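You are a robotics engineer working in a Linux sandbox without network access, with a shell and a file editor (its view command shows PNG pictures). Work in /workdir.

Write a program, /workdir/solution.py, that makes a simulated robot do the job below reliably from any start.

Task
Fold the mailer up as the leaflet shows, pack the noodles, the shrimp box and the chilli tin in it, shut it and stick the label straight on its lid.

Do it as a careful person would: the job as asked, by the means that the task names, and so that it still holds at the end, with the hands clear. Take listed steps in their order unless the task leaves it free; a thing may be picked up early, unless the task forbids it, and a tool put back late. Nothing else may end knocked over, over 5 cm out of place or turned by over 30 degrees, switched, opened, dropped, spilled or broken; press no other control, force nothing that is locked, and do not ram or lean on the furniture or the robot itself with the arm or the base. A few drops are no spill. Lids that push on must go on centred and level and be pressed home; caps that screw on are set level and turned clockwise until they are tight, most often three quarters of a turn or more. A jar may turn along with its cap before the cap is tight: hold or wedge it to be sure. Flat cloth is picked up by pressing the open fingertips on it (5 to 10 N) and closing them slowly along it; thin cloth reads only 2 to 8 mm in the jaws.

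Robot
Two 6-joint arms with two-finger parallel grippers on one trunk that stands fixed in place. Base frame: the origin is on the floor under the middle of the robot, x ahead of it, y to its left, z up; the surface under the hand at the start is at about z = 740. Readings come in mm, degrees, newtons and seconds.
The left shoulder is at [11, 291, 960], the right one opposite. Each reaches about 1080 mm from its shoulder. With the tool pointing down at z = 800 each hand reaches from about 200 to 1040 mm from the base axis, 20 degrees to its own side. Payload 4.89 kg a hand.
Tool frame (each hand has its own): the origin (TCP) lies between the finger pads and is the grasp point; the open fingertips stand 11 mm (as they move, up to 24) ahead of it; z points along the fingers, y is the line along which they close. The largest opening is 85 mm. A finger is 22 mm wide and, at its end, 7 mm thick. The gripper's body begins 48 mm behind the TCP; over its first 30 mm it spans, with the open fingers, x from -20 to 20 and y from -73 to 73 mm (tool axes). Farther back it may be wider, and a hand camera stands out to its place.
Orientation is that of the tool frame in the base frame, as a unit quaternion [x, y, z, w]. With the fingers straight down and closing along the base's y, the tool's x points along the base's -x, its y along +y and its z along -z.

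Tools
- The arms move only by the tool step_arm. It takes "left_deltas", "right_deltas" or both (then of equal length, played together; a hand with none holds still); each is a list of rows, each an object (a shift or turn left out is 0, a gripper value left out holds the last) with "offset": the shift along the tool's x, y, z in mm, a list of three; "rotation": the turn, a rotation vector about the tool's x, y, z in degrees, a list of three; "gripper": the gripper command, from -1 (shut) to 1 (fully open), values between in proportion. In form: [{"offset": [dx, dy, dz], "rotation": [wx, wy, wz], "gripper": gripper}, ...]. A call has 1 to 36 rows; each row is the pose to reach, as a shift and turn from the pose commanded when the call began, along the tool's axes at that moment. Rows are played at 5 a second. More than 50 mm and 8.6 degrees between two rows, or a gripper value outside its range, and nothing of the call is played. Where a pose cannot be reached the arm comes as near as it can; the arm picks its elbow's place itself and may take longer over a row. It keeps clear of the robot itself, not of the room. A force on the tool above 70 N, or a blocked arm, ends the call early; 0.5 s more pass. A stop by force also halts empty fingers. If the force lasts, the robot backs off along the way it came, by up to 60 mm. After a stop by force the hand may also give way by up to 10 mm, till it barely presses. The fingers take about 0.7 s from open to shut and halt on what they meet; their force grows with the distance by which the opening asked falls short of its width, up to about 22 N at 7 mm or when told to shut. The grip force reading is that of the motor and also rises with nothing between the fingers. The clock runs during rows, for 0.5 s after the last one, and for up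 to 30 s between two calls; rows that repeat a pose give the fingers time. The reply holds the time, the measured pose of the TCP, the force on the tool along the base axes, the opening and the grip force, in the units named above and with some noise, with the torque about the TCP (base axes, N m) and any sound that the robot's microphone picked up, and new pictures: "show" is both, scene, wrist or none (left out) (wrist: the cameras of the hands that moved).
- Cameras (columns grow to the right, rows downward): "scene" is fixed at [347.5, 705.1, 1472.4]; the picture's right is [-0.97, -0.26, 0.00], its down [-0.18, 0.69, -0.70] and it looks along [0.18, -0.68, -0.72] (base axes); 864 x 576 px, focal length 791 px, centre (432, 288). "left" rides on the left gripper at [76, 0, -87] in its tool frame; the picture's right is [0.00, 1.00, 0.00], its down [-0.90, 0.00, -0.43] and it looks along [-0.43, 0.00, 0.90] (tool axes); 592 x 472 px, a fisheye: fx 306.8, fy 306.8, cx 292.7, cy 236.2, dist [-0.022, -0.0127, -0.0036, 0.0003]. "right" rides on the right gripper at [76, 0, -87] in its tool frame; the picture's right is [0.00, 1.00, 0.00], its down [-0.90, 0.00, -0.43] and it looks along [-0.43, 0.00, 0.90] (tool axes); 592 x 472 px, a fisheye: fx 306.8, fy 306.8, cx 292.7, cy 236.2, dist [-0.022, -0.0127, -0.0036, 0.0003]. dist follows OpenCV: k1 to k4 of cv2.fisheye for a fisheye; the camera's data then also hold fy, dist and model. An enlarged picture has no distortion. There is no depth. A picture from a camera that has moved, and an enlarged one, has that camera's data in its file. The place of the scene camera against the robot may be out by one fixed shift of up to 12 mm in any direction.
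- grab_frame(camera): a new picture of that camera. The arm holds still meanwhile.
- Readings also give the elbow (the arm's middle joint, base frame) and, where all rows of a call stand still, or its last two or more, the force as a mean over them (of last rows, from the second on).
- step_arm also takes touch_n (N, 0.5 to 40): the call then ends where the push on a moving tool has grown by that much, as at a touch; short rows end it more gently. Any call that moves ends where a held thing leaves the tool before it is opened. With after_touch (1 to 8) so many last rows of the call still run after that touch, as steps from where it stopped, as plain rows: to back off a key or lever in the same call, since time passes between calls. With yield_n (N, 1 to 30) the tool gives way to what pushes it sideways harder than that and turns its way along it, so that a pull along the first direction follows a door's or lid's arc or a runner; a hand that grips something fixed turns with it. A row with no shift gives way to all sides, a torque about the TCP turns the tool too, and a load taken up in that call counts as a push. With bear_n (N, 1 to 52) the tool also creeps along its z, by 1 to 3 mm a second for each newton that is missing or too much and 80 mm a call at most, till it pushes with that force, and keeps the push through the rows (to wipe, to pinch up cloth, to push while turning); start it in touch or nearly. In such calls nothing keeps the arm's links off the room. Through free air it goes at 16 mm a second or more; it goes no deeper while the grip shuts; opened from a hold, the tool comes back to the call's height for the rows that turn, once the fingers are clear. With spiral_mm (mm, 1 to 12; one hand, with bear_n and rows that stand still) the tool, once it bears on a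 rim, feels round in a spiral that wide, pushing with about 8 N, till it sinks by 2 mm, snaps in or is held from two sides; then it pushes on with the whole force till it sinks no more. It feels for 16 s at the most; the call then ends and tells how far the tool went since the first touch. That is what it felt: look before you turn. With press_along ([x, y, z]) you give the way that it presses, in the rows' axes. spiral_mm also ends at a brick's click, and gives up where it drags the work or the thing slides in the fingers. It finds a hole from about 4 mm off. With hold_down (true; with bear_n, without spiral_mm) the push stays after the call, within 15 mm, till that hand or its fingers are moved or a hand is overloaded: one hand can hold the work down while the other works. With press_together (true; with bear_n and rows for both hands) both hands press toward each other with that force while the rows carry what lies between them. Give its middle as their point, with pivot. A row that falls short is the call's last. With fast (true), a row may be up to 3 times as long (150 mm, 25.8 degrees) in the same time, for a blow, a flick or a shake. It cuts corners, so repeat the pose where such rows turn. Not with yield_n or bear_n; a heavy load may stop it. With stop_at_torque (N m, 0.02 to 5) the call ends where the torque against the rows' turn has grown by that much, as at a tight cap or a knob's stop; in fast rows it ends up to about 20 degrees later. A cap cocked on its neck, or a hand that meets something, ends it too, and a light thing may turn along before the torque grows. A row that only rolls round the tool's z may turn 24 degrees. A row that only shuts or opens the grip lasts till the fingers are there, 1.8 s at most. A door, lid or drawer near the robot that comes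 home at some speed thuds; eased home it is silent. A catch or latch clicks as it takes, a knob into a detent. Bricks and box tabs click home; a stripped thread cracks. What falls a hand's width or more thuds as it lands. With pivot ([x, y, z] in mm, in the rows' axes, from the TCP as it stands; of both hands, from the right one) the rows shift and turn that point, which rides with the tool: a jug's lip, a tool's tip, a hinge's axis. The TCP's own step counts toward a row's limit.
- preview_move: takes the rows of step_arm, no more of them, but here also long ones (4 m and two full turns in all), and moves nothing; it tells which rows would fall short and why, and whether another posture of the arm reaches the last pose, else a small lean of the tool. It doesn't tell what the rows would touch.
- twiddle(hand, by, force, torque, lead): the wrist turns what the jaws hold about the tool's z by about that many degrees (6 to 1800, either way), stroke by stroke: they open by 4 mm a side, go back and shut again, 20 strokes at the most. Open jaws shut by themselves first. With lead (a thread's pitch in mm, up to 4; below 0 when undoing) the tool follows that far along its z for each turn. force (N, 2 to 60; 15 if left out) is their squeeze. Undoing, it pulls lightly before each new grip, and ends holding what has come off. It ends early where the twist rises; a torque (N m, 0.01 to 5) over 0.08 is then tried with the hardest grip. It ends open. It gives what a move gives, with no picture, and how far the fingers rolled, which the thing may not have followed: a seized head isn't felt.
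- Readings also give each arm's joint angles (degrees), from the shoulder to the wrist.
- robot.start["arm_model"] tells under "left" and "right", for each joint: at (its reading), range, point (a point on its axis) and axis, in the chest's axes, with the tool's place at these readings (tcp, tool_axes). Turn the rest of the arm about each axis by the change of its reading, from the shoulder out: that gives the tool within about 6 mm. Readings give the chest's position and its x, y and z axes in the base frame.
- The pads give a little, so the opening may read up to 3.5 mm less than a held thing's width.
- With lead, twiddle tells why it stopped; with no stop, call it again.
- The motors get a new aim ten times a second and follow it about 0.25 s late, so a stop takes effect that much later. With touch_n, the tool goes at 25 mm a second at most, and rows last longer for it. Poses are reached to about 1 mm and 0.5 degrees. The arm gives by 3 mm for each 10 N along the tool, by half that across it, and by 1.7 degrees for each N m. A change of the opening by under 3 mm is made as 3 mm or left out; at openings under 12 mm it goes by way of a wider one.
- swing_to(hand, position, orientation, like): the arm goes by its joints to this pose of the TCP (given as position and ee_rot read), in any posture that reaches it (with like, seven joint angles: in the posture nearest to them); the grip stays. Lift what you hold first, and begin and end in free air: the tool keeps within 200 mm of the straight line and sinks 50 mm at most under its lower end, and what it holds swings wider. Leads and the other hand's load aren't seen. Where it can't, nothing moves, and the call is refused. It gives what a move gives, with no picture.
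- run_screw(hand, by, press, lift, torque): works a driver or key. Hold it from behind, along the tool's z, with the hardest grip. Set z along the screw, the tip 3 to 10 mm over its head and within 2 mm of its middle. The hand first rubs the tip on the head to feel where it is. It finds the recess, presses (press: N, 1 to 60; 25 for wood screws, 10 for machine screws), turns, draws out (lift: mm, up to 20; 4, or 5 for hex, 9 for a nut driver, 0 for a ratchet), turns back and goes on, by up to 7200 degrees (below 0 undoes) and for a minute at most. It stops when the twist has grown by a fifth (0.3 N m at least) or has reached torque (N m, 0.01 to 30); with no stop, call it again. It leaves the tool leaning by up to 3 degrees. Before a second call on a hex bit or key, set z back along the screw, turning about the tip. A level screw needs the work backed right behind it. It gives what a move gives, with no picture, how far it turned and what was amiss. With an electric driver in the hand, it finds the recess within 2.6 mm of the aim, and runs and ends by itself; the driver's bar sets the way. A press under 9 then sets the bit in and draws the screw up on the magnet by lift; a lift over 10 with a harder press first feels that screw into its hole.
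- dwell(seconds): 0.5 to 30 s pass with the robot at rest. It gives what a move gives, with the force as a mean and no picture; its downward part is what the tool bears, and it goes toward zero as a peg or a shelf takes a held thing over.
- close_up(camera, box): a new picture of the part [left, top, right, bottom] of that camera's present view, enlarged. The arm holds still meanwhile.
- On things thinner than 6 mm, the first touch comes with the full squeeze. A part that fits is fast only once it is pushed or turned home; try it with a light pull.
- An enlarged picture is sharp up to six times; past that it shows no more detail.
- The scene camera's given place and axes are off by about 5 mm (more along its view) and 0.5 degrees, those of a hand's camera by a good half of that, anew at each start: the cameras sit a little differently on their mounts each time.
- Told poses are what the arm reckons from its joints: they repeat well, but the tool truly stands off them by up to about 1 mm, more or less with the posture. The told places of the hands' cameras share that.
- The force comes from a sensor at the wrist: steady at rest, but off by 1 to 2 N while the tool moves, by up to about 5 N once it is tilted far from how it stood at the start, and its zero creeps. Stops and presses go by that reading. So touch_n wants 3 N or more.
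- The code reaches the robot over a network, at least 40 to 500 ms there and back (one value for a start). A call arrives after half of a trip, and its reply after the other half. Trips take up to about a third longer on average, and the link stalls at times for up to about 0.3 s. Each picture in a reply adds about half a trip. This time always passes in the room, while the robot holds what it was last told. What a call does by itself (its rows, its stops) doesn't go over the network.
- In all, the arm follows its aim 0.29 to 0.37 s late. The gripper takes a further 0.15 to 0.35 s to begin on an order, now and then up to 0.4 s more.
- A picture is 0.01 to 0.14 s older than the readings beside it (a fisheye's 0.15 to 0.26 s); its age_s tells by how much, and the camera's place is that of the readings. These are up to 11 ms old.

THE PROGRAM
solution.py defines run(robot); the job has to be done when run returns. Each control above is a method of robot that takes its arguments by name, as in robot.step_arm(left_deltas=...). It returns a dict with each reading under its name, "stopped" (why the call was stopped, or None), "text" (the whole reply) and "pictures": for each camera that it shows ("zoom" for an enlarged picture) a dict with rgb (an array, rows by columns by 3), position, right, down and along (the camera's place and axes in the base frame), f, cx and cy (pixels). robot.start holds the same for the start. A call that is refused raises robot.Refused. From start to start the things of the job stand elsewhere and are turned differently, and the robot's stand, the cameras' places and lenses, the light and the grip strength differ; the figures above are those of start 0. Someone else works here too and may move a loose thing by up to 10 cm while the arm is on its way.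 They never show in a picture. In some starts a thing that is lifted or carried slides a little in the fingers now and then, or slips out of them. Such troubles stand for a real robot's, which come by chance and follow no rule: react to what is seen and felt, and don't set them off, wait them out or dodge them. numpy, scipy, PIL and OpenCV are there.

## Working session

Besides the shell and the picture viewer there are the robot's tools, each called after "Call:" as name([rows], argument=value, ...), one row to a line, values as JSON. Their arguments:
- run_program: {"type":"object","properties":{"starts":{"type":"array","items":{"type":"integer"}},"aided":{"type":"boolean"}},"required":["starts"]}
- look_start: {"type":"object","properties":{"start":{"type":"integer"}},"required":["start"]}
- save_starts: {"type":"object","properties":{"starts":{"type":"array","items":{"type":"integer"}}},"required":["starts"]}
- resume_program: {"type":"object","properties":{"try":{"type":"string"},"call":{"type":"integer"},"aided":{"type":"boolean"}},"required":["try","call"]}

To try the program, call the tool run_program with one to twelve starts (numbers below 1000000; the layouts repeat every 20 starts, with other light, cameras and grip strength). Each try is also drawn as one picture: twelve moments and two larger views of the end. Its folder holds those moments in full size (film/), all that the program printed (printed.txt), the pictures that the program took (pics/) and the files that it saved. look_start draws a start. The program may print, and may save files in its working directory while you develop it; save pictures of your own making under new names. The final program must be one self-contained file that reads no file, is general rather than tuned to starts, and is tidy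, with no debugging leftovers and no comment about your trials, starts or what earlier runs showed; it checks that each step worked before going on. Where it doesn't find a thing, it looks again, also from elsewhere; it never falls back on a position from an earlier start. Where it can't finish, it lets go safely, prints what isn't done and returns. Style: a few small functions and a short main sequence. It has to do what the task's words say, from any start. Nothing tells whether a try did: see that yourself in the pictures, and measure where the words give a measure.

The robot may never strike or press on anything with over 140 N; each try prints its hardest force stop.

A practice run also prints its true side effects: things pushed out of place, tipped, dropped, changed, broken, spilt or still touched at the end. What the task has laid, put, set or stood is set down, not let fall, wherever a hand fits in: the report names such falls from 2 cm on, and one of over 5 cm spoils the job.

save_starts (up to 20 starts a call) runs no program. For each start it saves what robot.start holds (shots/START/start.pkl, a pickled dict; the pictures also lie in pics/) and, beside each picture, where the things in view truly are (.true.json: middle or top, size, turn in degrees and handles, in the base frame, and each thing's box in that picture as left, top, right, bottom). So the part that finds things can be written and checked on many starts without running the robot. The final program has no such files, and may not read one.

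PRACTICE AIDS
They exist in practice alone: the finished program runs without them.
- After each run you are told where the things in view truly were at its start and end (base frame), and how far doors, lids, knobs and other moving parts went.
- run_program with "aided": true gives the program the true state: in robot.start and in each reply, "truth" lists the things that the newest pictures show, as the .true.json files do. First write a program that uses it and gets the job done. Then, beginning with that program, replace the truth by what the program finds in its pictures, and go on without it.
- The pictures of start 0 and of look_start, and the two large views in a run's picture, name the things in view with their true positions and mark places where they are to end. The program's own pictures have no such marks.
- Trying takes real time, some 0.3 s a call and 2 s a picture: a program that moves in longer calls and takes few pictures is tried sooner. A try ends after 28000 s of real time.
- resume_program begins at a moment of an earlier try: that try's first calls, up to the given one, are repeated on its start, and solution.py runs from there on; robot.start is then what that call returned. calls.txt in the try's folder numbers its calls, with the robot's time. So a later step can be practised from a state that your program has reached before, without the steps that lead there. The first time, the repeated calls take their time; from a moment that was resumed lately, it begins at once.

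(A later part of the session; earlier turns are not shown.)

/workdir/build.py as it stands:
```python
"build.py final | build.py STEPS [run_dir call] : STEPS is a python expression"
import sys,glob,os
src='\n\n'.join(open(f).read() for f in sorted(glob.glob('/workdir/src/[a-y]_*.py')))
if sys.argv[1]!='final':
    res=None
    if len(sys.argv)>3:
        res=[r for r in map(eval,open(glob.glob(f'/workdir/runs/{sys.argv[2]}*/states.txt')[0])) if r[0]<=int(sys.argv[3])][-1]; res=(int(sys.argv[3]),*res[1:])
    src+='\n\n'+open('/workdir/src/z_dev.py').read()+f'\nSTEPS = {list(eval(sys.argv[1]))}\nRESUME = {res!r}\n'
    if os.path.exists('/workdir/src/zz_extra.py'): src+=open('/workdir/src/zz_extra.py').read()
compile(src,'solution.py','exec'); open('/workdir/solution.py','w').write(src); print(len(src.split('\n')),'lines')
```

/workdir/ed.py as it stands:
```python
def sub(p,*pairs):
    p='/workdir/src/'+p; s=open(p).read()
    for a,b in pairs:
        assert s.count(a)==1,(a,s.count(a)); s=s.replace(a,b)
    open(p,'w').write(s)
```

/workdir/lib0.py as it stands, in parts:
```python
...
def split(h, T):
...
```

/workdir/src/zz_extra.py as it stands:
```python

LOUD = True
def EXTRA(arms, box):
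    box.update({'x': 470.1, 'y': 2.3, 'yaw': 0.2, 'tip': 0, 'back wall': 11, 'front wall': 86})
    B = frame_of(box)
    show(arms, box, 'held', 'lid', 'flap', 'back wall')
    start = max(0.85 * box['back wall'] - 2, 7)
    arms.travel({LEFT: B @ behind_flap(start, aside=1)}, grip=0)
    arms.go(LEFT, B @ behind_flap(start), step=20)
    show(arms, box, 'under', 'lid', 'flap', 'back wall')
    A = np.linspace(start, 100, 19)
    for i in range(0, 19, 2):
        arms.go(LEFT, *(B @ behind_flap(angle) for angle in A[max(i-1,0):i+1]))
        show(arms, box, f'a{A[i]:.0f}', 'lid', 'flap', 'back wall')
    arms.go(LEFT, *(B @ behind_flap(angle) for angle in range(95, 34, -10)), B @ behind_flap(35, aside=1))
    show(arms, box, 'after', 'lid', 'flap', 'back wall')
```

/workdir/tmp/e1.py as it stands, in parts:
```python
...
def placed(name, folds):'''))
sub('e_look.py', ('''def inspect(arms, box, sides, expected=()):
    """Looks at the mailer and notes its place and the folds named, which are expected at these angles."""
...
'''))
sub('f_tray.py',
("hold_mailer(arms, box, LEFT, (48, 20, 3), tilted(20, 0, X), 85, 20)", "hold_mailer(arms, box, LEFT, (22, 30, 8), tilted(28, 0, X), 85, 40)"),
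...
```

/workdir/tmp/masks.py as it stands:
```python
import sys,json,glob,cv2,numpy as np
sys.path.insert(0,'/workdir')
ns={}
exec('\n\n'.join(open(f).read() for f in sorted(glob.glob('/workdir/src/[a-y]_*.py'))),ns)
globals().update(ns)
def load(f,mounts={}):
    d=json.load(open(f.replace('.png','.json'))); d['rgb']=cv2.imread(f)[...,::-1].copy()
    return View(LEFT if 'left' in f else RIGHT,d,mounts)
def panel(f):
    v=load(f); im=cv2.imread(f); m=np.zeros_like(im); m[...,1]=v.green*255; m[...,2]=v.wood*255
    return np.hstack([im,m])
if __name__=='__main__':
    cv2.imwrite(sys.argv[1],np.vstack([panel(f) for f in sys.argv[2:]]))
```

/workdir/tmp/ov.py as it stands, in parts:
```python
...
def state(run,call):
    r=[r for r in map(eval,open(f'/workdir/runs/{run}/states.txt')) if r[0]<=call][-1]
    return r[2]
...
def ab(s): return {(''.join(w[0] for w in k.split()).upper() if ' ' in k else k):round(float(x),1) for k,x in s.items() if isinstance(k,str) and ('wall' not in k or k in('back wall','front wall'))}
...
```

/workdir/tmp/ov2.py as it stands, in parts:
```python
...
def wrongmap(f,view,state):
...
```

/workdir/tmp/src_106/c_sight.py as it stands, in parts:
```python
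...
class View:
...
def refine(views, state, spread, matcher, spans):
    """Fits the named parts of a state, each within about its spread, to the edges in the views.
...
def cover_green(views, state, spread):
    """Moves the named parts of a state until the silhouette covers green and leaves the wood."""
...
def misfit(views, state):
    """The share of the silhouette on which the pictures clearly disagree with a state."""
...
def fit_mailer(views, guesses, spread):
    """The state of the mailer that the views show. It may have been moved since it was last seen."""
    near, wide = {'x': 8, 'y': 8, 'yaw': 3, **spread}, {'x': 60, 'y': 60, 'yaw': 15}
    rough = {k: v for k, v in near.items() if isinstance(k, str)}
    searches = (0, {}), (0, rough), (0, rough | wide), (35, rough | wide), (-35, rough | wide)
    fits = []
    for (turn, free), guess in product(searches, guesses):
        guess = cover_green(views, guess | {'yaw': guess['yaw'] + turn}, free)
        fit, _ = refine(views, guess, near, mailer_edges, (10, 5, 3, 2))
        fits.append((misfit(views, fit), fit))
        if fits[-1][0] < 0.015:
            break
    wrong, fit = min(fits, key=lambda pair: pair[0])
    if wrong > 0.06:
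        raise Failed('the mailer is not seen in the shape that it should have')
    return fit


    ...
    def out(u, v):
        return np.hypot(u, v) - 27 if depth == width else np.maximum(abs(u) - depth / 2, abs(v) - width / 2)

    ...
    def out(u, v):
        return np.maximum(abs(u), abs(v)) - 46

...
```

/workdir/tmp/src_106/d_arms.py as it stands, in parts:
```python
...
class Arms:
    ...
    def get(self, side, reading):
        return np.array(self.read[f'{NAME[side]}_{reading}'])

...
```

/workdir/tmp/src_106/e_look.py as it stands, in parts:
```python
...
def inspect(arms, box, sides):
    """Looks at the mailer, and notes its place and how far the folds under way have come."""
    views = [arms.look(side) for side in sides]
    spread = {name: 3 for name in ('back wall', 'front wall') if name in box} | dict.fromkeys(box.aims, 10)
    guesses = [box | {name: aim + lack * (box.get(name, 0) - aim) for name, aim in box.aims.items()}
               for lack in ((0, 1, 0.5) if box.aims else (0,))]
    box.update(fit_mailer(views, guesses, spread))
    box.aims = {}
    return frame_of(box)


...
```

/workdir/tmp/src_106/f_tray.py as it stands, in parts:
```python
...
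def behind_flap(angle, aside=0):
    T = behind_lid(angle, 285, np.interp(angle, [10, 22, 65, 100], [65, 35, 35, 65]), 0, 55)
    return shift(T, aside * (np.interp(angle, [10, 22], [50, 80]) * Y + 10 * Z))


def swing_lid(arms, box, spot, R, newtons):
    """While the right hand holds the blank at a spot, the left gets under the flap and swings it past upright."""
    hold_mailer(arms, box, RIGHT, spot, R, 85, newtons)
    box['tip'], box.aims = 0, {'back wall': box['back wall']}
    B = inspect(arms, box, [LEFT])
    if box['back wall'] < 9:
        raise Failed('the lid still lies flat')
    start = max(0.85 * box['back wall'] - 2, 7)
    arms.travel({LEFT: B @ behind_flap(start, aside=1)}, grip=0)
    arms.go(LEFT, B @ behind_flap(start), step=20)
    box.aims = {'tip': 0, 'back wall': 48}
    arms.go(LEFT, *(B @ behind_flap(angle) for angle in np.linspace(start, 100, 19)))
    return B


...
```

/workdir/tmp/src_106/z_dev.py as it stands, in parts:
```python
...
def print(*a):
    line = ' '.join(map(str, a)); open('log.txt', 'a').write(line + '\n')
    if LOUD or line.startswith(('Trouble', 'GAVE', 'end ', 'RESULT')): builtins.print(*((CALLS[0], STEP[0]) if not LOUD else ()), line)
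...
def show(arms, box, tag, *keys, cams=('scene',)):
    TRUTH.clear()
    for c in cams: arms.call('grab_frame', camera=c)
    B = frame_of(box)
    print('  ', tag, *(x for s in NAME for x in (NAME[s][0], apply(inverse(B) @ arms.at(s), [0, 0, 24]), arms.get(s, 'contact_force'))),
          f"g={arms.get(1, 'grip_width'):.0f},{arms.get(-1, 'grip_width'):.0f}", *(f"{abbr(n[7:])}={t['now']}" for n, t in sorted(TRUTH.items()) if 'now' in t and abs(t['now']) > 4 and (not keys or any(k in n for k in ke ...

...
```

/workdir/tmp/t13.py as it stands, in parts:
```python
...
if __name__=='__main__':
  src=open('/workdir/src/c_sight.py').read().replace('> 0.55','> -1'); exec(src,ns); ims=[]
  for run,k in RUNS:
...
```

Call:
resume_program(try="106_start100", call=79, aided=true)

```text
start 100: the program ran to its end; ended at 200 s after 27 calls; force stops 0; side effects: kit box is still touched; picture: runs/107_start100/film.png
truly, at the start (base frame, mm): mailer middle [443.0, -2.0, 741.0], turned -93.0 degrees; noodles middle [568.0, -365.0, 758.0], turned -83.0 degrees; mailer inside top [447.0, -2.0, 743.0], turned -93.0 degrees; shrimp box middle [480.0, -368.0, 758.0], turned -88.0 degrees; chilli tin middle [393.0, -381.0, 758.0], turned -85.0 degrees; label middle [518.0, 290.0, 815.0], turned -57.0 degrees; mailer back wall middle [541.0, -8.0, 741.0], turned to -0.0 degrees (shut 90.0, open 0.0); mailer left back ear middle [547.0, 115.0, 741.0], turned to 0.0 degrees (shut 90.0, open 0.0); mailer left lid wing middle [644.0, 101.0, 741.0], turned to 0.0 degrees (shut 90.0, open 0.0); mailer lid middle [637.0, -13.0, 741.0], turned to -0.0 degrees (shut 90.0, open 0.0); goods board middle [480.0, -373.0, 745.0], turned -85.0 degrees; mailer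 left outer wall middle [451.0, 133.0, 741.0], turned to 0.0 degrees (shut 90.0, open 0.0); mailer left wall top middle [453.0, 173.0, 741.0], turned to 0.0 degrees (shut 90.0, open 0.0); mailer right back ear middle [532.0, -130.0, 741.0], turned to 0.0 degrees (shut 90.0, open 0.0); mailer tuck flap middle [730.0, -19.0, 741.0], turned to -0.0 degrees (shut 90.0, open 0.0); mailer left inner wall middle [455.0, 212.0, 741.0], turned to 0.0 degrees (shut 90.0, open 0.0)
truly, at the end (base frame, mm): mailer middle [470.0, 0.0, 741.0], turned -91.0 degrees; noodles middle [568.0, -365.0, 758.0], turned -83.0 degrees; mailer inside top [474.0, 0.0, 743.0], turned -91.0 degrees; shrimp box middle [480.0, -368.0, 758.0], turned -88.0 degrees; chilli tin middle [393.0, -381.0, 758.0], turned -85.0 degrees; label middle [519.0, 290.0, 815.0], turned -56.0 degrees; mailer front wall middle [406.0, 1.0, 778.0], turned to 86.0 degrees (shut 90.0, open 0.0); mailer back wall middle [561.0, -1.0, 764.0], turned to 37.2 degrees (shut 90.0, open 0.0); mailer right outer wall middle [469.0, -135.0, 742.0], turned to 0.4 degrees (shut 90.0, open 0.0); mailer left lid wing middle [639.0, 113.0, 822.0], turned to 0.1 degrees (shut 90.0, open 0.0); mailer right front ear middle [390.0, -117.0, 775.0], turned to -34.1 degrees (shut 90.0, open 0.0); mailer right back ear middle [559.0, -123.0, 763.0], turned to 0.0 degrees (shut 90.0, open 0.0); mailer tuck flap middle [711.0, -2.0, 879.0], turned to 1.3 degrees (shut 90.0, open 0.0); mailer left outer wall middle [472.0, 135.0, 742.0], turned to 0.1 degrees (shut 90.0, open 0.0); mailer left front ear middle [392.0, 119.0, 775.0], turned to -34.1 degrees (shut 90.0, open 0.0); mailer left back ear middle [561.0, 122.0, 763.0], turned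 to 0.0 degrees (shut 90.0, open 0.0)
truly, parts that move: mailer back wall turns from 90 (shut) to 0 (open) degrees: -0 at the start, -0 to 94.1 on the way, 37.2 at the end; mailer left back ear turns from 90 (shut) to 0 (open) degrees: 0 at the start, 0 to 0.1 on the way, 0 at the end; mailer left lid wing turns from 90 (shut) to 0 (open) degrees: 0 at the start, 0 to 0.1 on the way, 0.1 at the end; mailer lid turns from 90 (shut) to 0 (open) degrees: -0 at the start, -1.7 to 9.2 on the way, 8.7 at the end; mailer left outer wall turns from 90 (shut) to 0 (open) degrees: 0 at the start, -2.5 to 0.3 on the way, 0.1 at the end; mailer left wall top turns from 90 (shut) to 0 (open) degrees: 0 at the start, 0 to 0.1 on the way, 0.1 at the end; mailer right back ear turns from 90 (shut) to 0 (open) degrees: 0 at the start, 0 to 0 on the way, 0 at the end; mailer tuck flap turns from 90 (shut) to 0 (open) degrees: -0 at the start, -0.5 to 2.2 on the way, 1.3 at the end
   held l [  1.1 163.5 346.2] [ 0.3  0.2 -0.8] r [  1.  -30.6  -8.8] [-6.  -5.3 34.9] g=0,85 BW=11.9
   under l [286.2  74.8   9. ] [-0.1  1.4 -0.9] r [  1.1 -30.5  -8.8] [-5.7 -4.4 34.4] g=0,85 BW=11.9
   a7 l [286.2  75.    9.1] [-0.1  1.8 -1.6] r [  1.2 -30.4  -8.9] [-5.4 -4.9 34.5] g=0,85 BW=11.9
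   a18 l [284.3  59.1  38.4] [ 0.3  0.7 -2.2] r [  1.2 -30.4  -8.8] [-5.2 -4.1 33.9] g=0,85 BW=17.2
   a28 l [276.3  53.6  71.8] [-5.5 11.9 -5.2] r [  1.9 -30.3  -9.2] [-2.8 -3.6 32.9] g=0,86 BW=25.0
   a38 l [259.1  51.7 110.1] [-5.  13.  -6.7] r [  1.9 -30.2  -8.4] [-3.1 -4.5 35.1] g=0,86 BW=33.8
   a49 l [235.7  49.9 146. ] [-0.7 11.4 -4.7] r [  2.  -29.9  -8.4] [-2.9 -2.6 34.7] g=0,87 BW=41.7 lid=7.7
   a59 l [204.7  47.  176.7] [-0.3 10.7 -4.3] r [  2.  -29.9  -8.1] [-2.3 -3.8 35. ] g=0,87 BW=51.6 lid=8.5
   a69 l [166.3  46.7 201.2] [ 0.9  8.8 -3.3] r [  2.1 -30.   -8.7] [-2.7 -1.8 33.9] g=0,87 BW=62.5 lid=8.7
   a79 l [122.6  49.4 218.3] [ 1.2  0.5 -1.8] r [  2.  -30.7  -9.7] [-2.6 -2.9 32.9] g=0,87 BW=72.8 lid=9.2
   a90 l [ 77.1  56.8 225.4] [ 0.9  0.5 -1.8] r [  2.  -30.7  -9.8] [-4.  -3.2 36.1] g=0,87 BW=83.7 lid=9.0
   a100 l [ 36.8  65.1 224.1] [ 1.3  0.5 -1.2] r [  2.  -30.7  -9.8] [-3.9 -2.9 35.7] g=0,87 BW=94.1 lid=8.7
   after l [265.8 127.6 110.2] [ 0.4  0.  -1.6] r [  1.8 -31.   -9.8] [-4.2 -2.9 34. ] g=0,87 BW=37.2
end call 106 t 199.3
```

```bash
cd /workdir; python - <<'E'
from ed import sub
sub('f_tray.py',("np.interp(angle, [10, 22, 65, 100], [65, 35, 35, 65])","np.interp(angle, [10, 16, 80, 100], [65, 52, 52, 65])"))
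E
python build.py '[]' 106_start100 79
```

```text
1476 lines
```

Call:
resume_program(try="106_start100", call=79, aided=true)

```text
start 100: the program ran to its end; ended at 200 s after 27 calls; force stops 0; side effects: kit box is still touched; picture: runs/108_start100/film.png
truly, at the start (base frame, mm): mailer middle [443.0, -2.0, 741.0], turned -93.0 degrees; noodles middle [568.0, -365.0, 758.0], turned -83.0 degrees; mailer inside top [447.0, -2.0, 743.0], turned -93.0 degrees; shrimp box middle [480.0, -368.0, 758.0], turned -88.0 degrees; chilli tin middle [393.0, -381.0, 758.0], turned -85.0 degrees; label middle [518.0, 290.0, 815.0], turned -57.0 degrees; mailer back wall middle [541.0, -8.0, 741.0], turned to -0.0 degrees (shut 90.0, open 0.0); mailer left back ear middle [547.0, 115.0, 741.0], turned to 0.0 degrees (shut 90.0, open 0.0); mailer left lid wing middle [644.0, 101.0, 741.0], turned to 0.0 degrees (shut 90.0, open 0.0); mailer lid middle [637.0, -13.0, 741.0], turned to -0.0 degrees (shut 90.0, open 0.0); goods board middle [480.0, -373.0, 745.0], turned -85.0 degrees; mailer left outer wall middle [451.0, 133.0, 741.0], turned to 0.0 degrees (shut 90.0, open 0.0); mailer left wall top middle [453.0, 173.0, 741.0], turned to 0.0 degrees (shut 90.0, open 0.0); mailer right back ear middle [532.0, -130.0, 741.0], turned to 0.0 degrees (shut 90.0, open 0.0); mailer tuck flap middle [730.0, -19.0, 741.0], turned to -0.0 degrees (shut 90.0, open 0.0); mailer left inner wall middle [455.0, 212.0, 741.0], turned to 0.0 degrees (shut 90.0, open 0.0)
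truly, at the end (base frame, mm): mailer middle [469.0, 2.0, 741.0], turned -89.0 degrees; noodles middle [568.0, -365.0, 758.0], turned -83.0 degrees; mailer inside top [473.0, 2.0, 743.0], turned -89.0 degrees; shrimp box middle [480.0, -368.0, 758.0], turned -88.0 degrees; chilli tin middle [393.0, -381.0, 758.0], turned -85.0 degrees; label middle [518.0, 290.0, 815.0], turned -57.0 degrees; mailer front wall middle [405.0, 1.0, 778.0], turned to 86.0 degrees (shut 90.0, open 0.0); mailer back wall middle [560.0, 3.0, 764.0], turned to 37.3 degrees (shut 90.0, open 0.0); mailer right outer wall middle [471.0, -133.0, 741.0], turned to 0.0 degrees (shut 90.0, open 0.0); mailer left lid wing middle [635.0, 118.0, 823.0], turned to 0.1 degrees (shut 90.0, open 0.0); mailer right front ear middle [391.0, -117.0, 775.0], turned to -34.1 degrees (shut 90.0, open 0.0); mailer right back ear middle [560.0, -120.0, 763.0], turned to 0.0 degrees (shut 90.0, open 0.0); mailer tuck flap middle [709.0, 4.0, 880.0], turned to 1.4 degrees (shut 90.0, open 0.0); mailer left outer wall middle [468.0, 137.0, 741.0], turned to -0.0 degrees (shut 90.0, open 0.0); mailer left front ear middle [389.0, 119.0, 775.0], turned to -34.1 degrees (shut 90.0, open 0.0); mailer left back ear middle [558.0, 125.0, 763.0], turned to 0.0 degrees (shut 90.0, open 0.0)
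truly, parts that move: mailer back wall turns from 90 (shut) to 0 (open) degrees: -0 at the start, -0 to 92.9 on the way, 37.3 at the end; mailer left back ear turns from 90 (shut) to 0 (open) degrees: 0 at the start, 0 to 0 on the way, 0 at the end; mailer left lid wing turns from 90 (shut) to 0 (open) degrees: 0 at the start, 0 to 0.1 on the way, 0.1 at the end; mailer lid turns from 90 (shut) to 0 (open) degrees: -0 at the start, -1.7 to 10.1 on the way, 9.1 at the end; mailer left outer wall turns from 90 (shut) to 0 (open) degrees: 0 at the start, 0 to 0 on the way, -0 at the end; mailer left wall top turns from 90 (shut) to 0 (open) degrees: 0 at the start, 0 to 0.1 on the way, 0.1 at the end; mailer right back ear turns from 90 (shut) to 0 (open) degrees: 0 at the start, 0 to 0 on the way, 0 at the end; mailer tuck flap turns from 90 (shut) to 0 (open) degrees: -0 at the start, -0 to 2.3 on the way, 1.4 at the end
   held l [  1.2 163.8 346.4] [ 0.4  0.4 -0.6] r [  0.8 -30.6  -8.7] [-5.8 -5.4 34.7] g=0,85 BW=11.9
   under l [286.1  74.6   8.9] [-0.2  1.2 -1. ] r [  1.  -30.5  -8.7] [-5.5 -4.  34.5] g=0,85 BW=11.9
   a7 l [286.2  75.    9. ] [-0.1  1.5 -1.7] r [  1.  -30.4  -8.7] [-5.4 -4.7 34.5] g=0,85 BW=11.9
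   a18 l [283.9  63.9  41.6] [ 0.5  1.2 -2.2] r [  1.1 -30.4  -8.7] [-5.4 -4.4 34.6] g=0,85 BW=17.4
   a28 l [273.   63.6  80.7] [ 0.3  0.9 -2.7] r [  1.1 -30.4  -8.8] [-4.3 -4.7 34.1] g=0,85 BW=25.4
   a38 l [254.4  62.2 118.3] [ 0.3  2.4 -3.2] r [  1.1 -30.4  -8.8] [-5.1 -4.9 34.7] g=0,85 BW=33.7 lid=6.2
   a49 l [230.6  61.1 150.7] [ 0.6  2.3 -2.3] r [  1.  -30.4  -8.8] [-6.7 -2.6 34.7] g=0,85 BW=41.3 lid=9.3
   a59 l [199.6  58.2 179.5] [ 1.3  1.7 -1.3] r [  1.  -30.3  -8.8] [-6.4 -3.2 34.6] g=0,85 BW=51.1 lid=10.1
   a69 l [163.9  56.5 202. ] [ 1.4  1.7 -2.5] r [  1.1 -30.3  -8.8] [-6.4 -2.7 34.9] g=0,85 BW=61.1 lid=10.1
   a79 l [122.5  53.6 217.8] [ 1.4  0.9 -1.8] r [  1.1 -30.3  -8.8] [-6.1 -2.6 34.6] g=0,85 BW=71.6 lid=9.9
   a90 l [ 77.8  58.  224.6] [ 1.   0.4 -1.5] r [  1.1 -30.3  -8.8] [-6.2 -3.1 34.6] g=0,85 BW=82.6 lid=9.5
   a100 l [ 37.8  64.6 224. ] [ 1.   0.1 -1.5] r [  1.1 -30.3  -8.8] [-6.4 -2.7 34.4] g=0,85 BW=92.9 lid=9.1
   after l [261.1 142.3 116.8] [-0.1  0.5 -1.4] r [  1.2 -30.3  -8.8] [-7.1 -4.3 35.4] g=0,85 BW=37.3
end call 106 t 199.5
```

```bash
cd /workdir && cat > tmp/ov4.py <<'E'
import sys; sys.path.insert(0,'/workdir/tmp')
from ov2 import *
run='106_start109'; P=f'/workdir/runs/{run}/pics/'
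S=state(run,255); ims=[]
for pic in ('315_left','340_left'):
    fs=[P+pic+'.png']; vs=[load(f,S['mounts']) for f in fs]
    for fl in (10,20,30,39,45,55):
        b=S['box']|{'flap':fl,'lid':0,'x':524.3,'y':-45.7,'yaw':.4}
        fit,_=refine(vs,b,{'x':8,'y':8,'yaw':3,'back wall':3,'front wall':3,'flap':10,'lid':10},mailer_edges,(10,5,3,2))
        print(pic,fl,round(float(misfit(vs,b)),4),round(float(misfit(vs,fit)),4),ab(fit))
        if fl in(20,39): ims.append(cv2.resize(wrongmap(fs[0],vs[0],fit)[120:420,150:450],None,fx=2,fy=2))
cv2.imwrite('/workdir/tmp/o.png',np.vstack([np.hstack(ims[:2]),np.hstack(ims[2:])]))
E
python tmp/ov4.py
```

```text
315_left 10 0.0471 0.0427 {'x': 524.2, 'y': -45.5, 'yaw': 0.5, 'FW': 89.7, 'LFE': 88.0, 'RFE': 88.0, 'tip': 0.0, 'BW': 87.8, 'LBE': 88.0, 'RBE': 88.0, 'RW': 93.9, 'LW': 93.1, 'flap': 13.8, 'lid': 1.9}
315_left 20 0.0376 0.0427 {'x': 524.2, 'y': -45.4, 'yaw': 0.4, 'FW': 89.7, 'LFE': 88.0, 'RFE': 88.0, 'tip': 0.0, 'BW': 87.8, 'LBE': 88.0, 'RBE': 88.0, 'RW': 93.9, 'LW': 93.1, 'flap': 153.1, 'lid': 2.0}
/workdir/runs/106_start109/pics/315_left.png 3.0 492.0 11584.0
315_left 30 0.0171 0.0427 {'x': 524.3, 'y': -45.4, 'yaw': 0.4, 'FW': 89.7, 'LFE': 88.0, 'RFE': 88.0, 'tip': 0.0, 'BW': 87.9, 'LBE': 88.0, 'RBE': 88.0, 'RW': 93.9, 'LW': 93.1, 'flap': 149.9, 'lid': 1.9}
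315_left 39 0.0011 0.0428 {'x': 524.2, 'y': -45.4, 'yaw': 0.5, 'FW': 89.7, 'LFE': 88.0, 'RFE': 88.0, 'tip': 0.0, 'BW': 87.8, 'LBE': 88.0, 'RBE': 88.0, 'RW': 93.9, 'LW': 93.1, 'flap': 150.6, 'lid': 2.0}
/workdir/runs/106_start109/pics/315_left.png 3.0 493.0 11585.0
315_left 45 0.0012 0.0428 {'x': 524.3, 'y': -45.4, 'yaw': 0.5, 'FW': 89.6, 'LFE': 88.0, 'RFE': 88.0, 'tip': 0.0, 'BW': 88.0, 'LBE': 88.0, 'RBE': 88.0, 'RW': 93.9, 'LW': 93.1, 'flap': 154.5, 'lid': 1.8}
315_left 55 0.0097 0.0427 {'x': 524.3, 'y': -45.4, 'yaw': 0.5, 'FW': 89.7, 'LFE': 88.0, 'RFE': 88.0, 'tip': 0.0, 'BW': 87.9, 'LBE': 88.0, 'RBE': 88.0, 'RW': 93.9, 'LW': 93.1, 'flap': 149.2, 'lid': 1.9}
340_left 10 0.0453 0.0443 {'x': 524.2, 'y': -45.3, 'yaw': 0.6, 'FW': 89.7, 'LFE': 88.0, 'RFE': 88.0, 'tip': 0.0, 'BW': 88.0, 'LBE': 88.0, 'RBE': 88.0, 'RW': 93.9, 'LW': 93.1, 'flap': 14.9, 'lid': 0.8}
340_left 20 0.0384 0.0442 {'x': 524.3, 'y': -45.3, 'yaw': 0.6, 'FW': 89.6, 'LFE': 88.0, 'RFE': 88.0, 'tip': 0.0, 'BW': 88.0, 'LBE': 88.0, 'RBE': 88.0, 'RW': 93.9, 'LW': 93.1, 'flap': 156.4, 'lid': 0.9}
/workdir/runs/106_start109/pics/340_left.png 5.0 509.0 11638.0
340_left 30 0.0185 0.044 {'x': 524.4, 'y': -45.3, 'yaw': 0.6, 'FW': 89.6, 'LFE': 88.0, 'RFE': 88.0, 'tip': 0.0, 'BW': 88.1, 'LBE': 88.0, 'RBE': 88.0, 'RW': 93.9, 'LW': 93.1, 'flap': 154.1, 'lid': 0.9}
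340_left 39 0.0013 0.0441 {'x': 524.3, 'y': -45.3, 'yaw': 0.6, 'FW': 89.6, 'LFE': 88.0, 'RFE': 88.0, 'tip': 0.0, 'BW': 88.0, 'LBE': 88.0, 'RBE': 88.0, 'RW': 93.9, 'LW': 93.1, 'flap': 156.4, 'lid': 1.0}
/workdir/runs/106_start109/pics/340_left.png 4.0 509.0 11637.0
340_left 45 0.0013 0.044 {'x': 524.3, 'y': -45.3, 'yaw': 0.6, 'FW': 89.6, 'LFE': 88.0, 'RFE': 88.0, 'tip': 0.0, 'BW': 88.1, 'LBE': 88.0, 'RBE': 88.0, 'RW': 93.9, 'LW': 93.1, 'flap': 156.4, 'lid': 0.9}
340_left 55 0.0093 0.044 {'x': 524.3, 'y': -45.2, 'yaw': 0.6, 'FW': 89.7, 'LFE': 88.0, 'RFE': 88.0, 'tip': 0.0, 'BW': 88.2, 'LBE': 88.0, 'RBE': 88.0, 'RW': 93.9, 'LW': 93.1, 'flap': 151.2, 'lid': 0.6}
```

View /workdir/tmp/o.png

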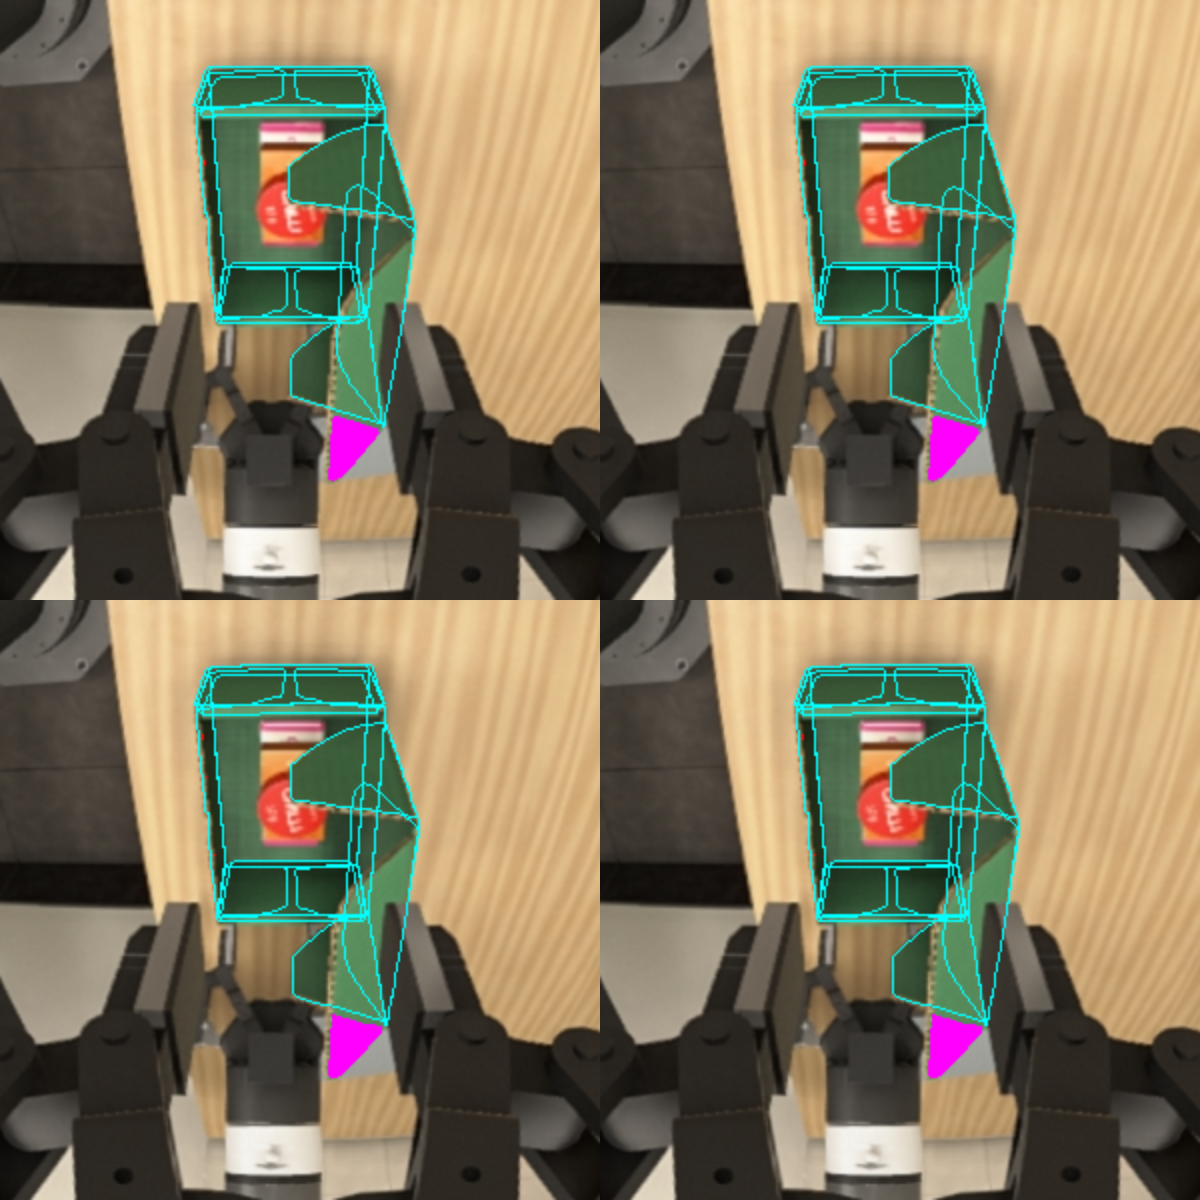

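```bash
cd /workdir && rm src/zz_extra.py && python - <<'E'
from ed import sub
sub('f_tray.py',("np.interp(angle, [10, 16, 80, 100], [65, 52, 52, 65])","np.interp(angle, [10, 18, 75, 100], [65, 47, 47, 65])"))
sub('c_sight.py',('''    """The state of the mailer that the views show. It may have been moved since it was last seen."""
''','''    """The state of the mailer that the views show. It may have been moved since it was last seen.

    The flap is often seen edge on, so it is fitted by its area alone."""
'''),
('''    searches = (0, {}), (0, rough), (0, rough | wide), (35, rough | wide), (-35, rough | wide)
''','''    flap = {'flap': near.pop('flap')} if 'flap' in near else {}
    searches = (0, flap), (0, rough), (0, rough | wide), (35, rough | wide), (-35, rough | wide)
'''),
('''        fit, _ = refine(views, guess, near, mailer_edges, (10, 5, 3, 2))
        fits''','''        fit = cover_green(views, refine(views, guess, near, mailer_edges, (10, 5, 3, 2))[0], flap)
        fits'''))
sub('e_look.py',('''    spread = {name: 3 for name in ('back wall', 'front wall') if name in box} | dict.fromkeys(box.aims, 10)
''','''    spread = {name: play for name, play in (('front wall', 3), ('back wall', 3), ('flap', 10)) if name in box}
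    spread |= dict.fromkeys(box.aims, 10)
'''))
sub('f_tray.py',("box.aims = {'tip': 0, 'back wall': 48}","box.aims = {'tip': 0, 'back wall': 42, 'flap': box.get('flap', 0)}"))
E
cat > tmp/reg.py <<'E'
"re-fit the end-of-step pictures of a run with the present code"
import sys,re,os,time; sys.path.insert(0,'/workdir/tmp')
from ov2 import *
import masks
def pics_of(run):
    P=f'/workdir/runs/{run}/pics/'; fs=sorted(f for f in os.listdir(P) if f.endswith('png') and not f.startswith('000'))
    calls=[int(l.split()[0]) for l in open(f'/workdir/runs/{run}/calls.txt') if 'grab_frame' in l]
    return dict(zip(calls,[P+f for f in fs]))
for run in sys.argv[1:]:
    pics=pics_of(run); flap=0; out=[]
    for call,step,S in map(eval,open(f'/workdir/runs/{run}/states.txt')):
        if step not in('fold_back','fold_side','place_tray','fold_wing','crease_flap'): continue
        fs=[pics[c] for c in (call-1,call) if c in pics]; vs=[load(f,S['mounts']) for f in fs]
        b=S['box']|{'flap':39 if step=='crease_flap' else flap}
        sp={'back wall':3,'front wall':3,'flap':10}
        if step=='fold_wing':
            w='left wing' if 'left wing' in b else 'right wing'; b[w]=94; sp[w]=10; b['right wing']=94
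        if step=='crease_flap': sp['lid']=10; b['lid']=0; b['left wing']=b['right wing']=94
        t=time.process_time(); fit=fit_mailer(vs,[b],sp); flap=fit['flap']
        out.append(f"{step[-4:]} mf{misfit(vs,fit):.3f} fl{flap:.0f} BW{fit['back wall']:.0f}"+''.join(f" {k[0]}w{fit[k]:.0f}" for k in sp if 'wing' in k)+f" {time.process_time()-t:.1f}s")
    print(run,' | '.join(out))
E
python tmp/reg.py 106_start100 106_start101 106_start106 106_start108 106_start109 106_start110 106_start114 106_start115
```

```text
106_start100 back mf0.007 fl15 BW90 0.6s | side mf0.026 fl16 BW90 5.1s | side mf0.020 fl14 BW90 4.7s | tray mf0.027 fl12 BW91 5.2s | wing mf0.009 fl14 BW91 rw97 3.5s | wing mf0.007 fl12 BW92 lw94 3.4s | flap mf0.018 fl36 BW87 3.0s
106_start101 back mf0.001 fl4 BW88 0.5s | side mf0.003 fl4 BW88 0.5s | side mf0.001 fl4 BW89 0.6s | tray mf0.002 fl4 BW89 0.6s | wing mf0.002 fl4 BW89 rw93 0.7s | wing mf0.002 fl4 BW88 lw94 0.7s | flap mf0.001 fl36 BW87 0.3s
106_start106 back mf0.000 fl4 BW88 0.5s | side mf0.003 fl5 BW88 0.6s | side mf0.001 fl4 BW90 0.6s | tray mf0.002 fl4 BW89 0.6s | wing mf0.000 fl4 BW89 rw94 0.7s | wing mf0.000 fl4 BW89 lw94 0.7s | flap mf0.000 fl36 BW87 0.4s
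106_start108 back mf0.000 fl4 BW87 0.5s | side mf0.001 fl4 BW88 0.6s | side mf0.015 fl4 BW89 0.6s | tray mf0.019 fl3 BW90 4.5s | wing mf0.001 fl3 BW89 rw93 0.6s | wing mf0.000 fl4 BW88 lw94 0.7s | flap mf0.000 fl38 BW87 0.4s
106_start109 back mf0.001 fl4 BW86 0.5s | side mf0.004 fl6 BW88 0.6s | side mf0.003 fl4 BW90 0.6s | tray mf0.014 fl4 BW89 0.7s | wing mf0.001 fl4 BW89 rw94 0.7s | wing mf0.001 fl4 BW89 lw94 0.6s | flap mf0.001 fl39 BW87 0.3s
106_start110 back mf0.001 fl4 BW88 0.5s | side mf0.003 fl4 BW88 0.6s | side mf0.001 fl4 BW89 0.7s | tray mf0.003 fl4 BW89 0.6s | wing mf0.001 fl4 BW89 rw94 0.7s | wing mf0.000 fl4 BW89 lw95 0.7s | flap mf0.001 fl36 BW87 0.3s
106_start114 back mf0.000 fl4 BW88 0.5s | side mf0.004 fl4 BW88 0.6s | side mf0.009 fl4 BW89 0.6s | tray mf0.007 fl4 BW89 0.6s | wing mf0.000 fl4 BW89 rw94 0.7s | wing mf0.000 fl4 BW89 lw95 0.6s | flap mf0.000 fl36 BW87 0.3s
106_start115 back mf0.001 fl4 BW88 0.5s | side mf0.009 fl5 BW88 0.6s | side mf0.011 fl4 BW89 0.6s | tray mf0.001 fl4 BW89 0.6s | wing mf0.001 fl4 BW89 rw93 0.7s | wing mf0.002 fl4 BW89 lw94 0.7s | flap mf0.001 fl36 BW87 0.3s
```

```bash
cd /workdir
python build.py 'range(14)'
```

```text
1464 lines
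```

Call:
run_program(starts=[122,123,124,125,127,131,132,133,136,137,138,139])

```text
start 122: the program ran to its end; ended at 733 s after 342 calls; force stops 0; side effects: none; picture: runs/109_start122/film.png
truly, at the start (base frame, mm): mailer middle [464.0, 38.0, 741.0], turned -69.0 degrees; noodles middle [641.0, -308.0, 758.0], turned -67.0 degrees; mailer inside top [468.0, 39.0, 743.0], turned -69.0 degrees; shrimp box middle [557.0, -335.0, 758.0], turned -72.0 degrees; chilli tin middle [477.0, -370.0, 758.0], turned -69.0 degrees; label middle [588.0, 420.0, 815.0], turned -83.0 degrees; mailer left lid wing middle [603.0, 216.0, 741.0], turned to 0.0 degrees (shut 90.0, open 0.0); label feeder middle [624.0, 425.0, 777.0], turned -83.0 degrees; mailer lid middle [645.0, 109.0, 741.0], turned to -0.0 degrees (shut 90.0, open 0.0); mailer left back ear middle [509.0, 187.0, 741.0], turned to 0.0 degrees (shut 90.0, open 0.0); mailer tuck flap middle [731.0, 143.0, 741.0], turned to -0.0 degrees (shut 90.0, open 0.0); goods board middle [559.0, -339.0, 745.0], turned -69.0 degrees; mailer back wall middle [555.0, 74.0, 741.0], turned to -0.0 degrees (shut 90.0, open 0.0); mailer left outer wall middle [415.0, 164.0, 741.0], turned to 0.0 degrees (shut 90.0, open 0.0); mailer left wall top middle [400.0, 201.0, 741.0], turned to 0.0 degrees (shut 90.0, open 0.0); mailer right lid wing middle [687.0, 3.0, 741.0], turned to 0.0 degrees (shut 90.0, open 0.0)
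truly, at the end (base frame, mm): mailer middle [500.0, 67.0, 741.0], turned -90.0 degrees; label middle [500.0, 47.0, 814.0], turned -90.0 degrees; mailer left wall top middle [500.0, 163.0, 814.0], turned to 93.3 degrees (shut 90.0, open 0.0); mailer right wall top middle [501.0, -28.0, 814.0], turned to 93.2 degrees (shut 90.0, open 0.0); mailer left lid wing middle [501.0, 152.0, 785.0], turned to 94.3 degrees (shut 90.0, open 0.0); mailer right lid wing middle [502.0, -18.0, 785.0], turned to 93.6 degrees (shut 90.0, open 0.0); mailer left outer wall middle [500.0, 166.0, 778.0], turned to 89.6 degrees (shut 90.0, open 0.0); mailer right outer wall middle [501.0, -31.0, 778.0], turned to 89.6 degrees (shut 90.0, open 0.0); mailer left inner wall middle [500.0, 159.0, 778.0], turned to 86.2 degrees (shut 90.0, open 0.0); mailer right inner wall middle [501.0, -24.0, 778.0], turned to 86.2 degrees (shut 90.0, open 0.0); mailer lid middle [501.0, 67.0, 812.0], turned to 91.5 degrees (shut 90.0, open 0.0); mailer back wall middle [561.0, 68.0, 778.0], turned to 90.7 degrees (shut 90.0, open 0.0); mailer front wall middle [438.0, 67.0, 778.0], turned to 89.4 degrees (shut 90.0, open 0.0); mailer tuck flap middle [442.0, 67.0, 777.0], turned to 88.1 degrees (shut 90.0, open 0.0); label feeder middle [624.0, 425.0, 777.0], turned -83.0 degrees; goods board middle [559.0, -339.0, 745.0], turned -69.0 degrees
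truly, parts that move: mailer left lid wing turns from 90 (shut) to 0 (open) degrees: 0 at the start, -0.4 to 172 on the way, 94.3 at the end; mailer lid turns from 90 (shut) to 0 (open) degrees: -0 at the start, -11.6 to 91.5 on the way, 91.5 at the end; mailer left back ear turns from 90 (shut) to 0 (open) degrees: 0 at the start, -52.2 to 172 on the way, 89.6 at the end; mailer tuck flap turns from 90 (shut) to 0 (open) degrees: -0 at the start, -0 to 110.6 on the way, 88.1 at the end; mailer back wall turns from 90 (shut) to 0 (open) degrees: -0 at the start, -0 to 154.9 on the way, 90.7 at the end; mailer left outer wall turns from 90 (shut) to 0 (open) degrees: 0 at the start, 0 to 90.3 on the way, 89.6 at the end; mailer left wall top turns from 90 (shut) to 0 (open) degrees: 0 at the start, 0 to 98.6 on the way, 93.3 at the end; mailer right lid wing turns from 90 (shut) to 0 (open) degrees: 0 at the start, 0 to 172 on the way, 93.6 at the end
342 smooth_label() end call 342 t 732.4

start 123: the program ran to its end; ended at 780 s after 378 calls; force stops 0; side effects: none; picture: runs/109_start123/film.png
truly, at the start (base frame, mm): mailer middle [552.0, -31.0, 741.0], turned -62.0 degrees; noodles middle [677.0, -378.0, 758.0], turned -87.0 degrees; mailer inside top [556.0, -30.0, 743.0], turned -62.0 degrees; shrimp box middle [589.0, -375.0, 758.0], turned -92.0 degrees; chilli tin middle [501.0, -381.0, 758.0], turned -89.0 degrees; label middle [631.0, 338.0, 815.0], turned -124.0 degrees; mailer left back ear middle [579.0, 122.0, 741.0], turned to 0.0 degrees (shut 90.0, open 0.0); mailer left outer wall middle [488.0, 87.0, 741.0], turned to 0.0 degrees (shut 90.0, open 0.0); goods board middle [589.0, -380.0, 745.0], turned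 -89.0 degrees; mailer left wall top middle [469.0, 122.0, 741.0], turned to 0.0 degrees (shut 90.0, open 0.0); mailer back wall middle [638.0, 15.0, 741.0], turned to -0.0 degrees (shut 90.0, open 0.0); mailer left inner wall middle [450.0, 157.0, 741.0], turned to 0.0 degrees (shut 90.0, open 0.0); mailer left lid wing middle [669.0, 162.0, 741.0], turned to 0.0 degrees (shut 90.0, open 0.0); mailer left front ear middle [409.0, 30.0, 741.0], turned to -0.0 degrees (shut 90.0, open 0.0); mailer lid middle [723.0, 61.0, 741.0], turned to -0.0 degrees (shut 90.0, open 0.0); mailer right inner wall middle [654.0, -220.0, 741.0], turned to 0.0 degrees (shut 90.0, open 0.0)
truly, at the end (base frame, mm): label middle [524.0, -49.0, 814.0], turned -90.0 degrees; mailer right wall top middle [524.0, -123.0, 814.0], turned to 92.8 degrees (shut 90.0, open 0.0); mailer left wall top middle [521.0, 67.0, 814.0], turned to 93.2 degrees (shut 90.0, open 0.0); mailer right lid wing middle [525.0, -113.0, 785.0], turned to 93.7 degrees (shut 90.0, open 0.0); mailer left lid wing middle [522.0, 57.0, 785.0], turned to 93.3 degrees (shut 90.0, open 0.0); mailer right outer wall middle [524.0, -127.0, 778.0], turned to 89.6 degrees (shut 90.0, open 0.0); mailer left outer wall middle [521.0, 70.0, 778.0], turned to 89.6 degrees (shut 90.0, open 0.0); mailer right inner wall middle [524.0, -120.0, 778.0], turned to 86.6 degrees (shut 90.0, open 0.0); mailer left inner wall middle [521.0, 63.0, 778.0], turned to 86.2 degrees (shut 90.0, open 0.0); mailer lid middle [523.0, -28.0, 812.0], turned to 91.5 degrees (shut 90.0, open 0.0); mailer front wall middle [460.0, -29.0, 778.0], turned to 89.4 degrees (shut 90.0, open 0.0); mailer back wall middle [583.0, -27.0, 778.0], turned to 90.7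 degrees (shut 90.0, open 0.0); label feeder middle [662.0, 318.0, 777.0], turned -124.0 degrees; goods board middle [589.0, -380.0, 745.0], turned -89.0 degrees
truly, parts that move: mailer left back ear turns from 90 (shut) to 0 (open) degrees: 0 at the start, -47.9 to 171.8 on the way, 89.6 at the end; mailer left outer wall turns from 90 (shut) to 0 (open) degrees: 0 at the start, 0 to 90.3 on the way, 89.6 at the end; mailer left wall top turns from 90 (shut) to 0 (open) degrees: 0 at the start, 0 to 98.3 on the way, 93.2 at the end; mailer back wall turns from 90 (shut) to 0 (open) degrees: -0 at the start, -0 to 153.7 on the way, 90.7 at the end; mailer left inner wall turns from 90 (shut) to 0 (open) degrees: 0 at the start, 0 to 110.5 on the way, 86.2 at the end; mailer left lid wing turns from 90 (shut) to 0 (open) degrees: 0 at the start, 0 to 172 on the way, 93.3 at the end; mailer left front ear turns from 90 (shut) to 0 (open) degrees: -0 at the start, -69.1 to 169.1 on the way, 89.6 at the end; mailer lid turns from 90 (shut) to 0 (open) degrees: -0 at the start, -11.5 to 91.5 on the way, 91.5 at the end
238 pack('chilli tin',) Trouble: the chilli tin slipped from the fingers.
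378 smooth_label() end call 378 t 779.4

start 124: the program ran to its end; ended at 755 s after 335 calls; force stops 0; side effects: none; picture: runs/109_start124/film.png
truly, at the start (base frame, mm): mailer middle [413.0, 53.0, 741.0], turned -96.0 degrees; noodles middle [556.0, -296.0, 758.0], turned -94.0 degrees; mailer inside top [417.0, 53.0, 743.0], turned -96.0 degrees; shrimp box middle [469.0, -282.0, 758.0], turned -99.0 degrees; chilli tin middle [381.0, -277.0, 758.0], turned -96.0 degrees; label middle [548.0, 434.0, 815.0], turned -58.0 degrees; goods board middle [468.0, -287.0, 745.0], turned -96.0 degrees; mailer left lid wing middle [619.0, 145.0, 741.0], turned to 0.0 degrees (shut 90.0, open 0.0); mailer left back ear middle [522.0, 165.0, 741.0], turned to 0.0 degrees (shut 90.0, open 0.0); mailer right inner wall middle [389.0, -159.0, 741.0], turned to 0.0 degrees (shut 90.0, open 0.0); mailer right lid wing middle [593.0, -82.0, 741.0], turned to 0.0 degrees (shut 90.0, open 0.0); mailer right back ear middle [495.0, -79.0, 741.0], turned to 0.0 degrees (shut 90.0, open 0.0); mailer right wall top middle [393.0, -120.0, 741.0], turned to 0.0 degrees (shut 90.0, open 0.0); mailer left wall top middle [432.0, 227.0, 741.0], turned to 0.0 degrees (shut 90.0, open 0.0); mailer left inner wall middle [436.0, 266.0, 741.0], turned to 0.0 degrees (shut 90.0, open 0.0); mailer left outer wall middle [428.0, 188.0, 741.0], turned to 0.0 degrees (shut 90.0, open 0.0)
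truly, at the end (base frame, mm): label middle [502.0, 70.0, 814.0], turned -89.0 degrees; mailer left wall top middle [499.0, 188.0, 814.0], turned to 93.3 degrees (shut 90.0, open 0.0); mailer right wall top middle [502.0, -3.0, 814.0], turned to 93.0 degrees (shut 90.0, open 0.0); mailer left lid wing middle [501.0, 177.0, 785.0], turned to 94.6 degrees (shut 90.0, open 0.0); mailer right lid wing middle [504.0, 7.0, 785.0], turned to 94.1 degrees (shut 90.0, open 0.0); mailer left outer wall middle [499.0, 191.0, 778.0], turned to 89.6 degrees (shut 90.0, open 0.0); mailer right outer wall middle [502.0, -6.0, 778.0], turned to 89.6 degrees (shut 90.0, open 0.0); mailer left inner wall middle [499.0, 184.0, 778.0], turned to 86.2 degrees (shut 90.0, open 0.0); mailer lid middle [501.0, 92.0, 812.0], turned to 91.5 degrees (shut 90.0, open 0.0); mailer back wall middle [562.0, 93.0, 778.0], turned to 90.7 degrees (shut 90.0, open 0.0); mailer front wall middle [439.0, 91.0, 778.0], turned to 89.4 degrees (shut 90.0, open 0.0); label feeder middle [580.0, 454.0, 777.0], turned -58.0 degrees; goods board middle [468.0, -287.0, 745.0], turned -96.0 degrees
truly, parts that move: mailer left lid wing turns from 90 (shut) to 0 (open) degrees: 0 at the start, -1.5 to 172 on the way, 94.6 at the end; mailer left back ear turns from 90 (shut) to 0 (open) degrees: 0 at the start, -49.3 to 172 on the way, 89.6 at the end; mailer right inner wall turns from 90 (shut) to 0 (open) degrees: 0 at the start, 0 to 110.2 on the way, 86.4 at the end; mailer right lid wing turns from 90 (shut) to 0 (open) degrees: 0 at the start, 0 to 172 on the way, 94.1 at the end; mailer right back ear turns from 90 (shut) to 0 (open) degrees: 0 at the start, -49.3 to 164.1 on the way, 89.6 at the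 end; mailer right wall top turns from 90 (shut) to 0 (open) degrees: 0 at the start, -0.2 to 99.1 on the way, 93 at the end; mailer left wall top turns from 90 (shut) to 0 (open) degrees: 0 at the start, 0 to 98.2 on the way, 93.3 at the end; mailer left inner wall turns from 90 (shut) to 0 (open) degrees: 0 at the start, 0 to 109.9 on the way, 86.2 at the end
335 smooth_label() end call 335 t 753.1

start 125: the program ran to its end; ended at 851 s after 347 calls; force stops 0; side effects: none; picture: runs/109_start125/film.png
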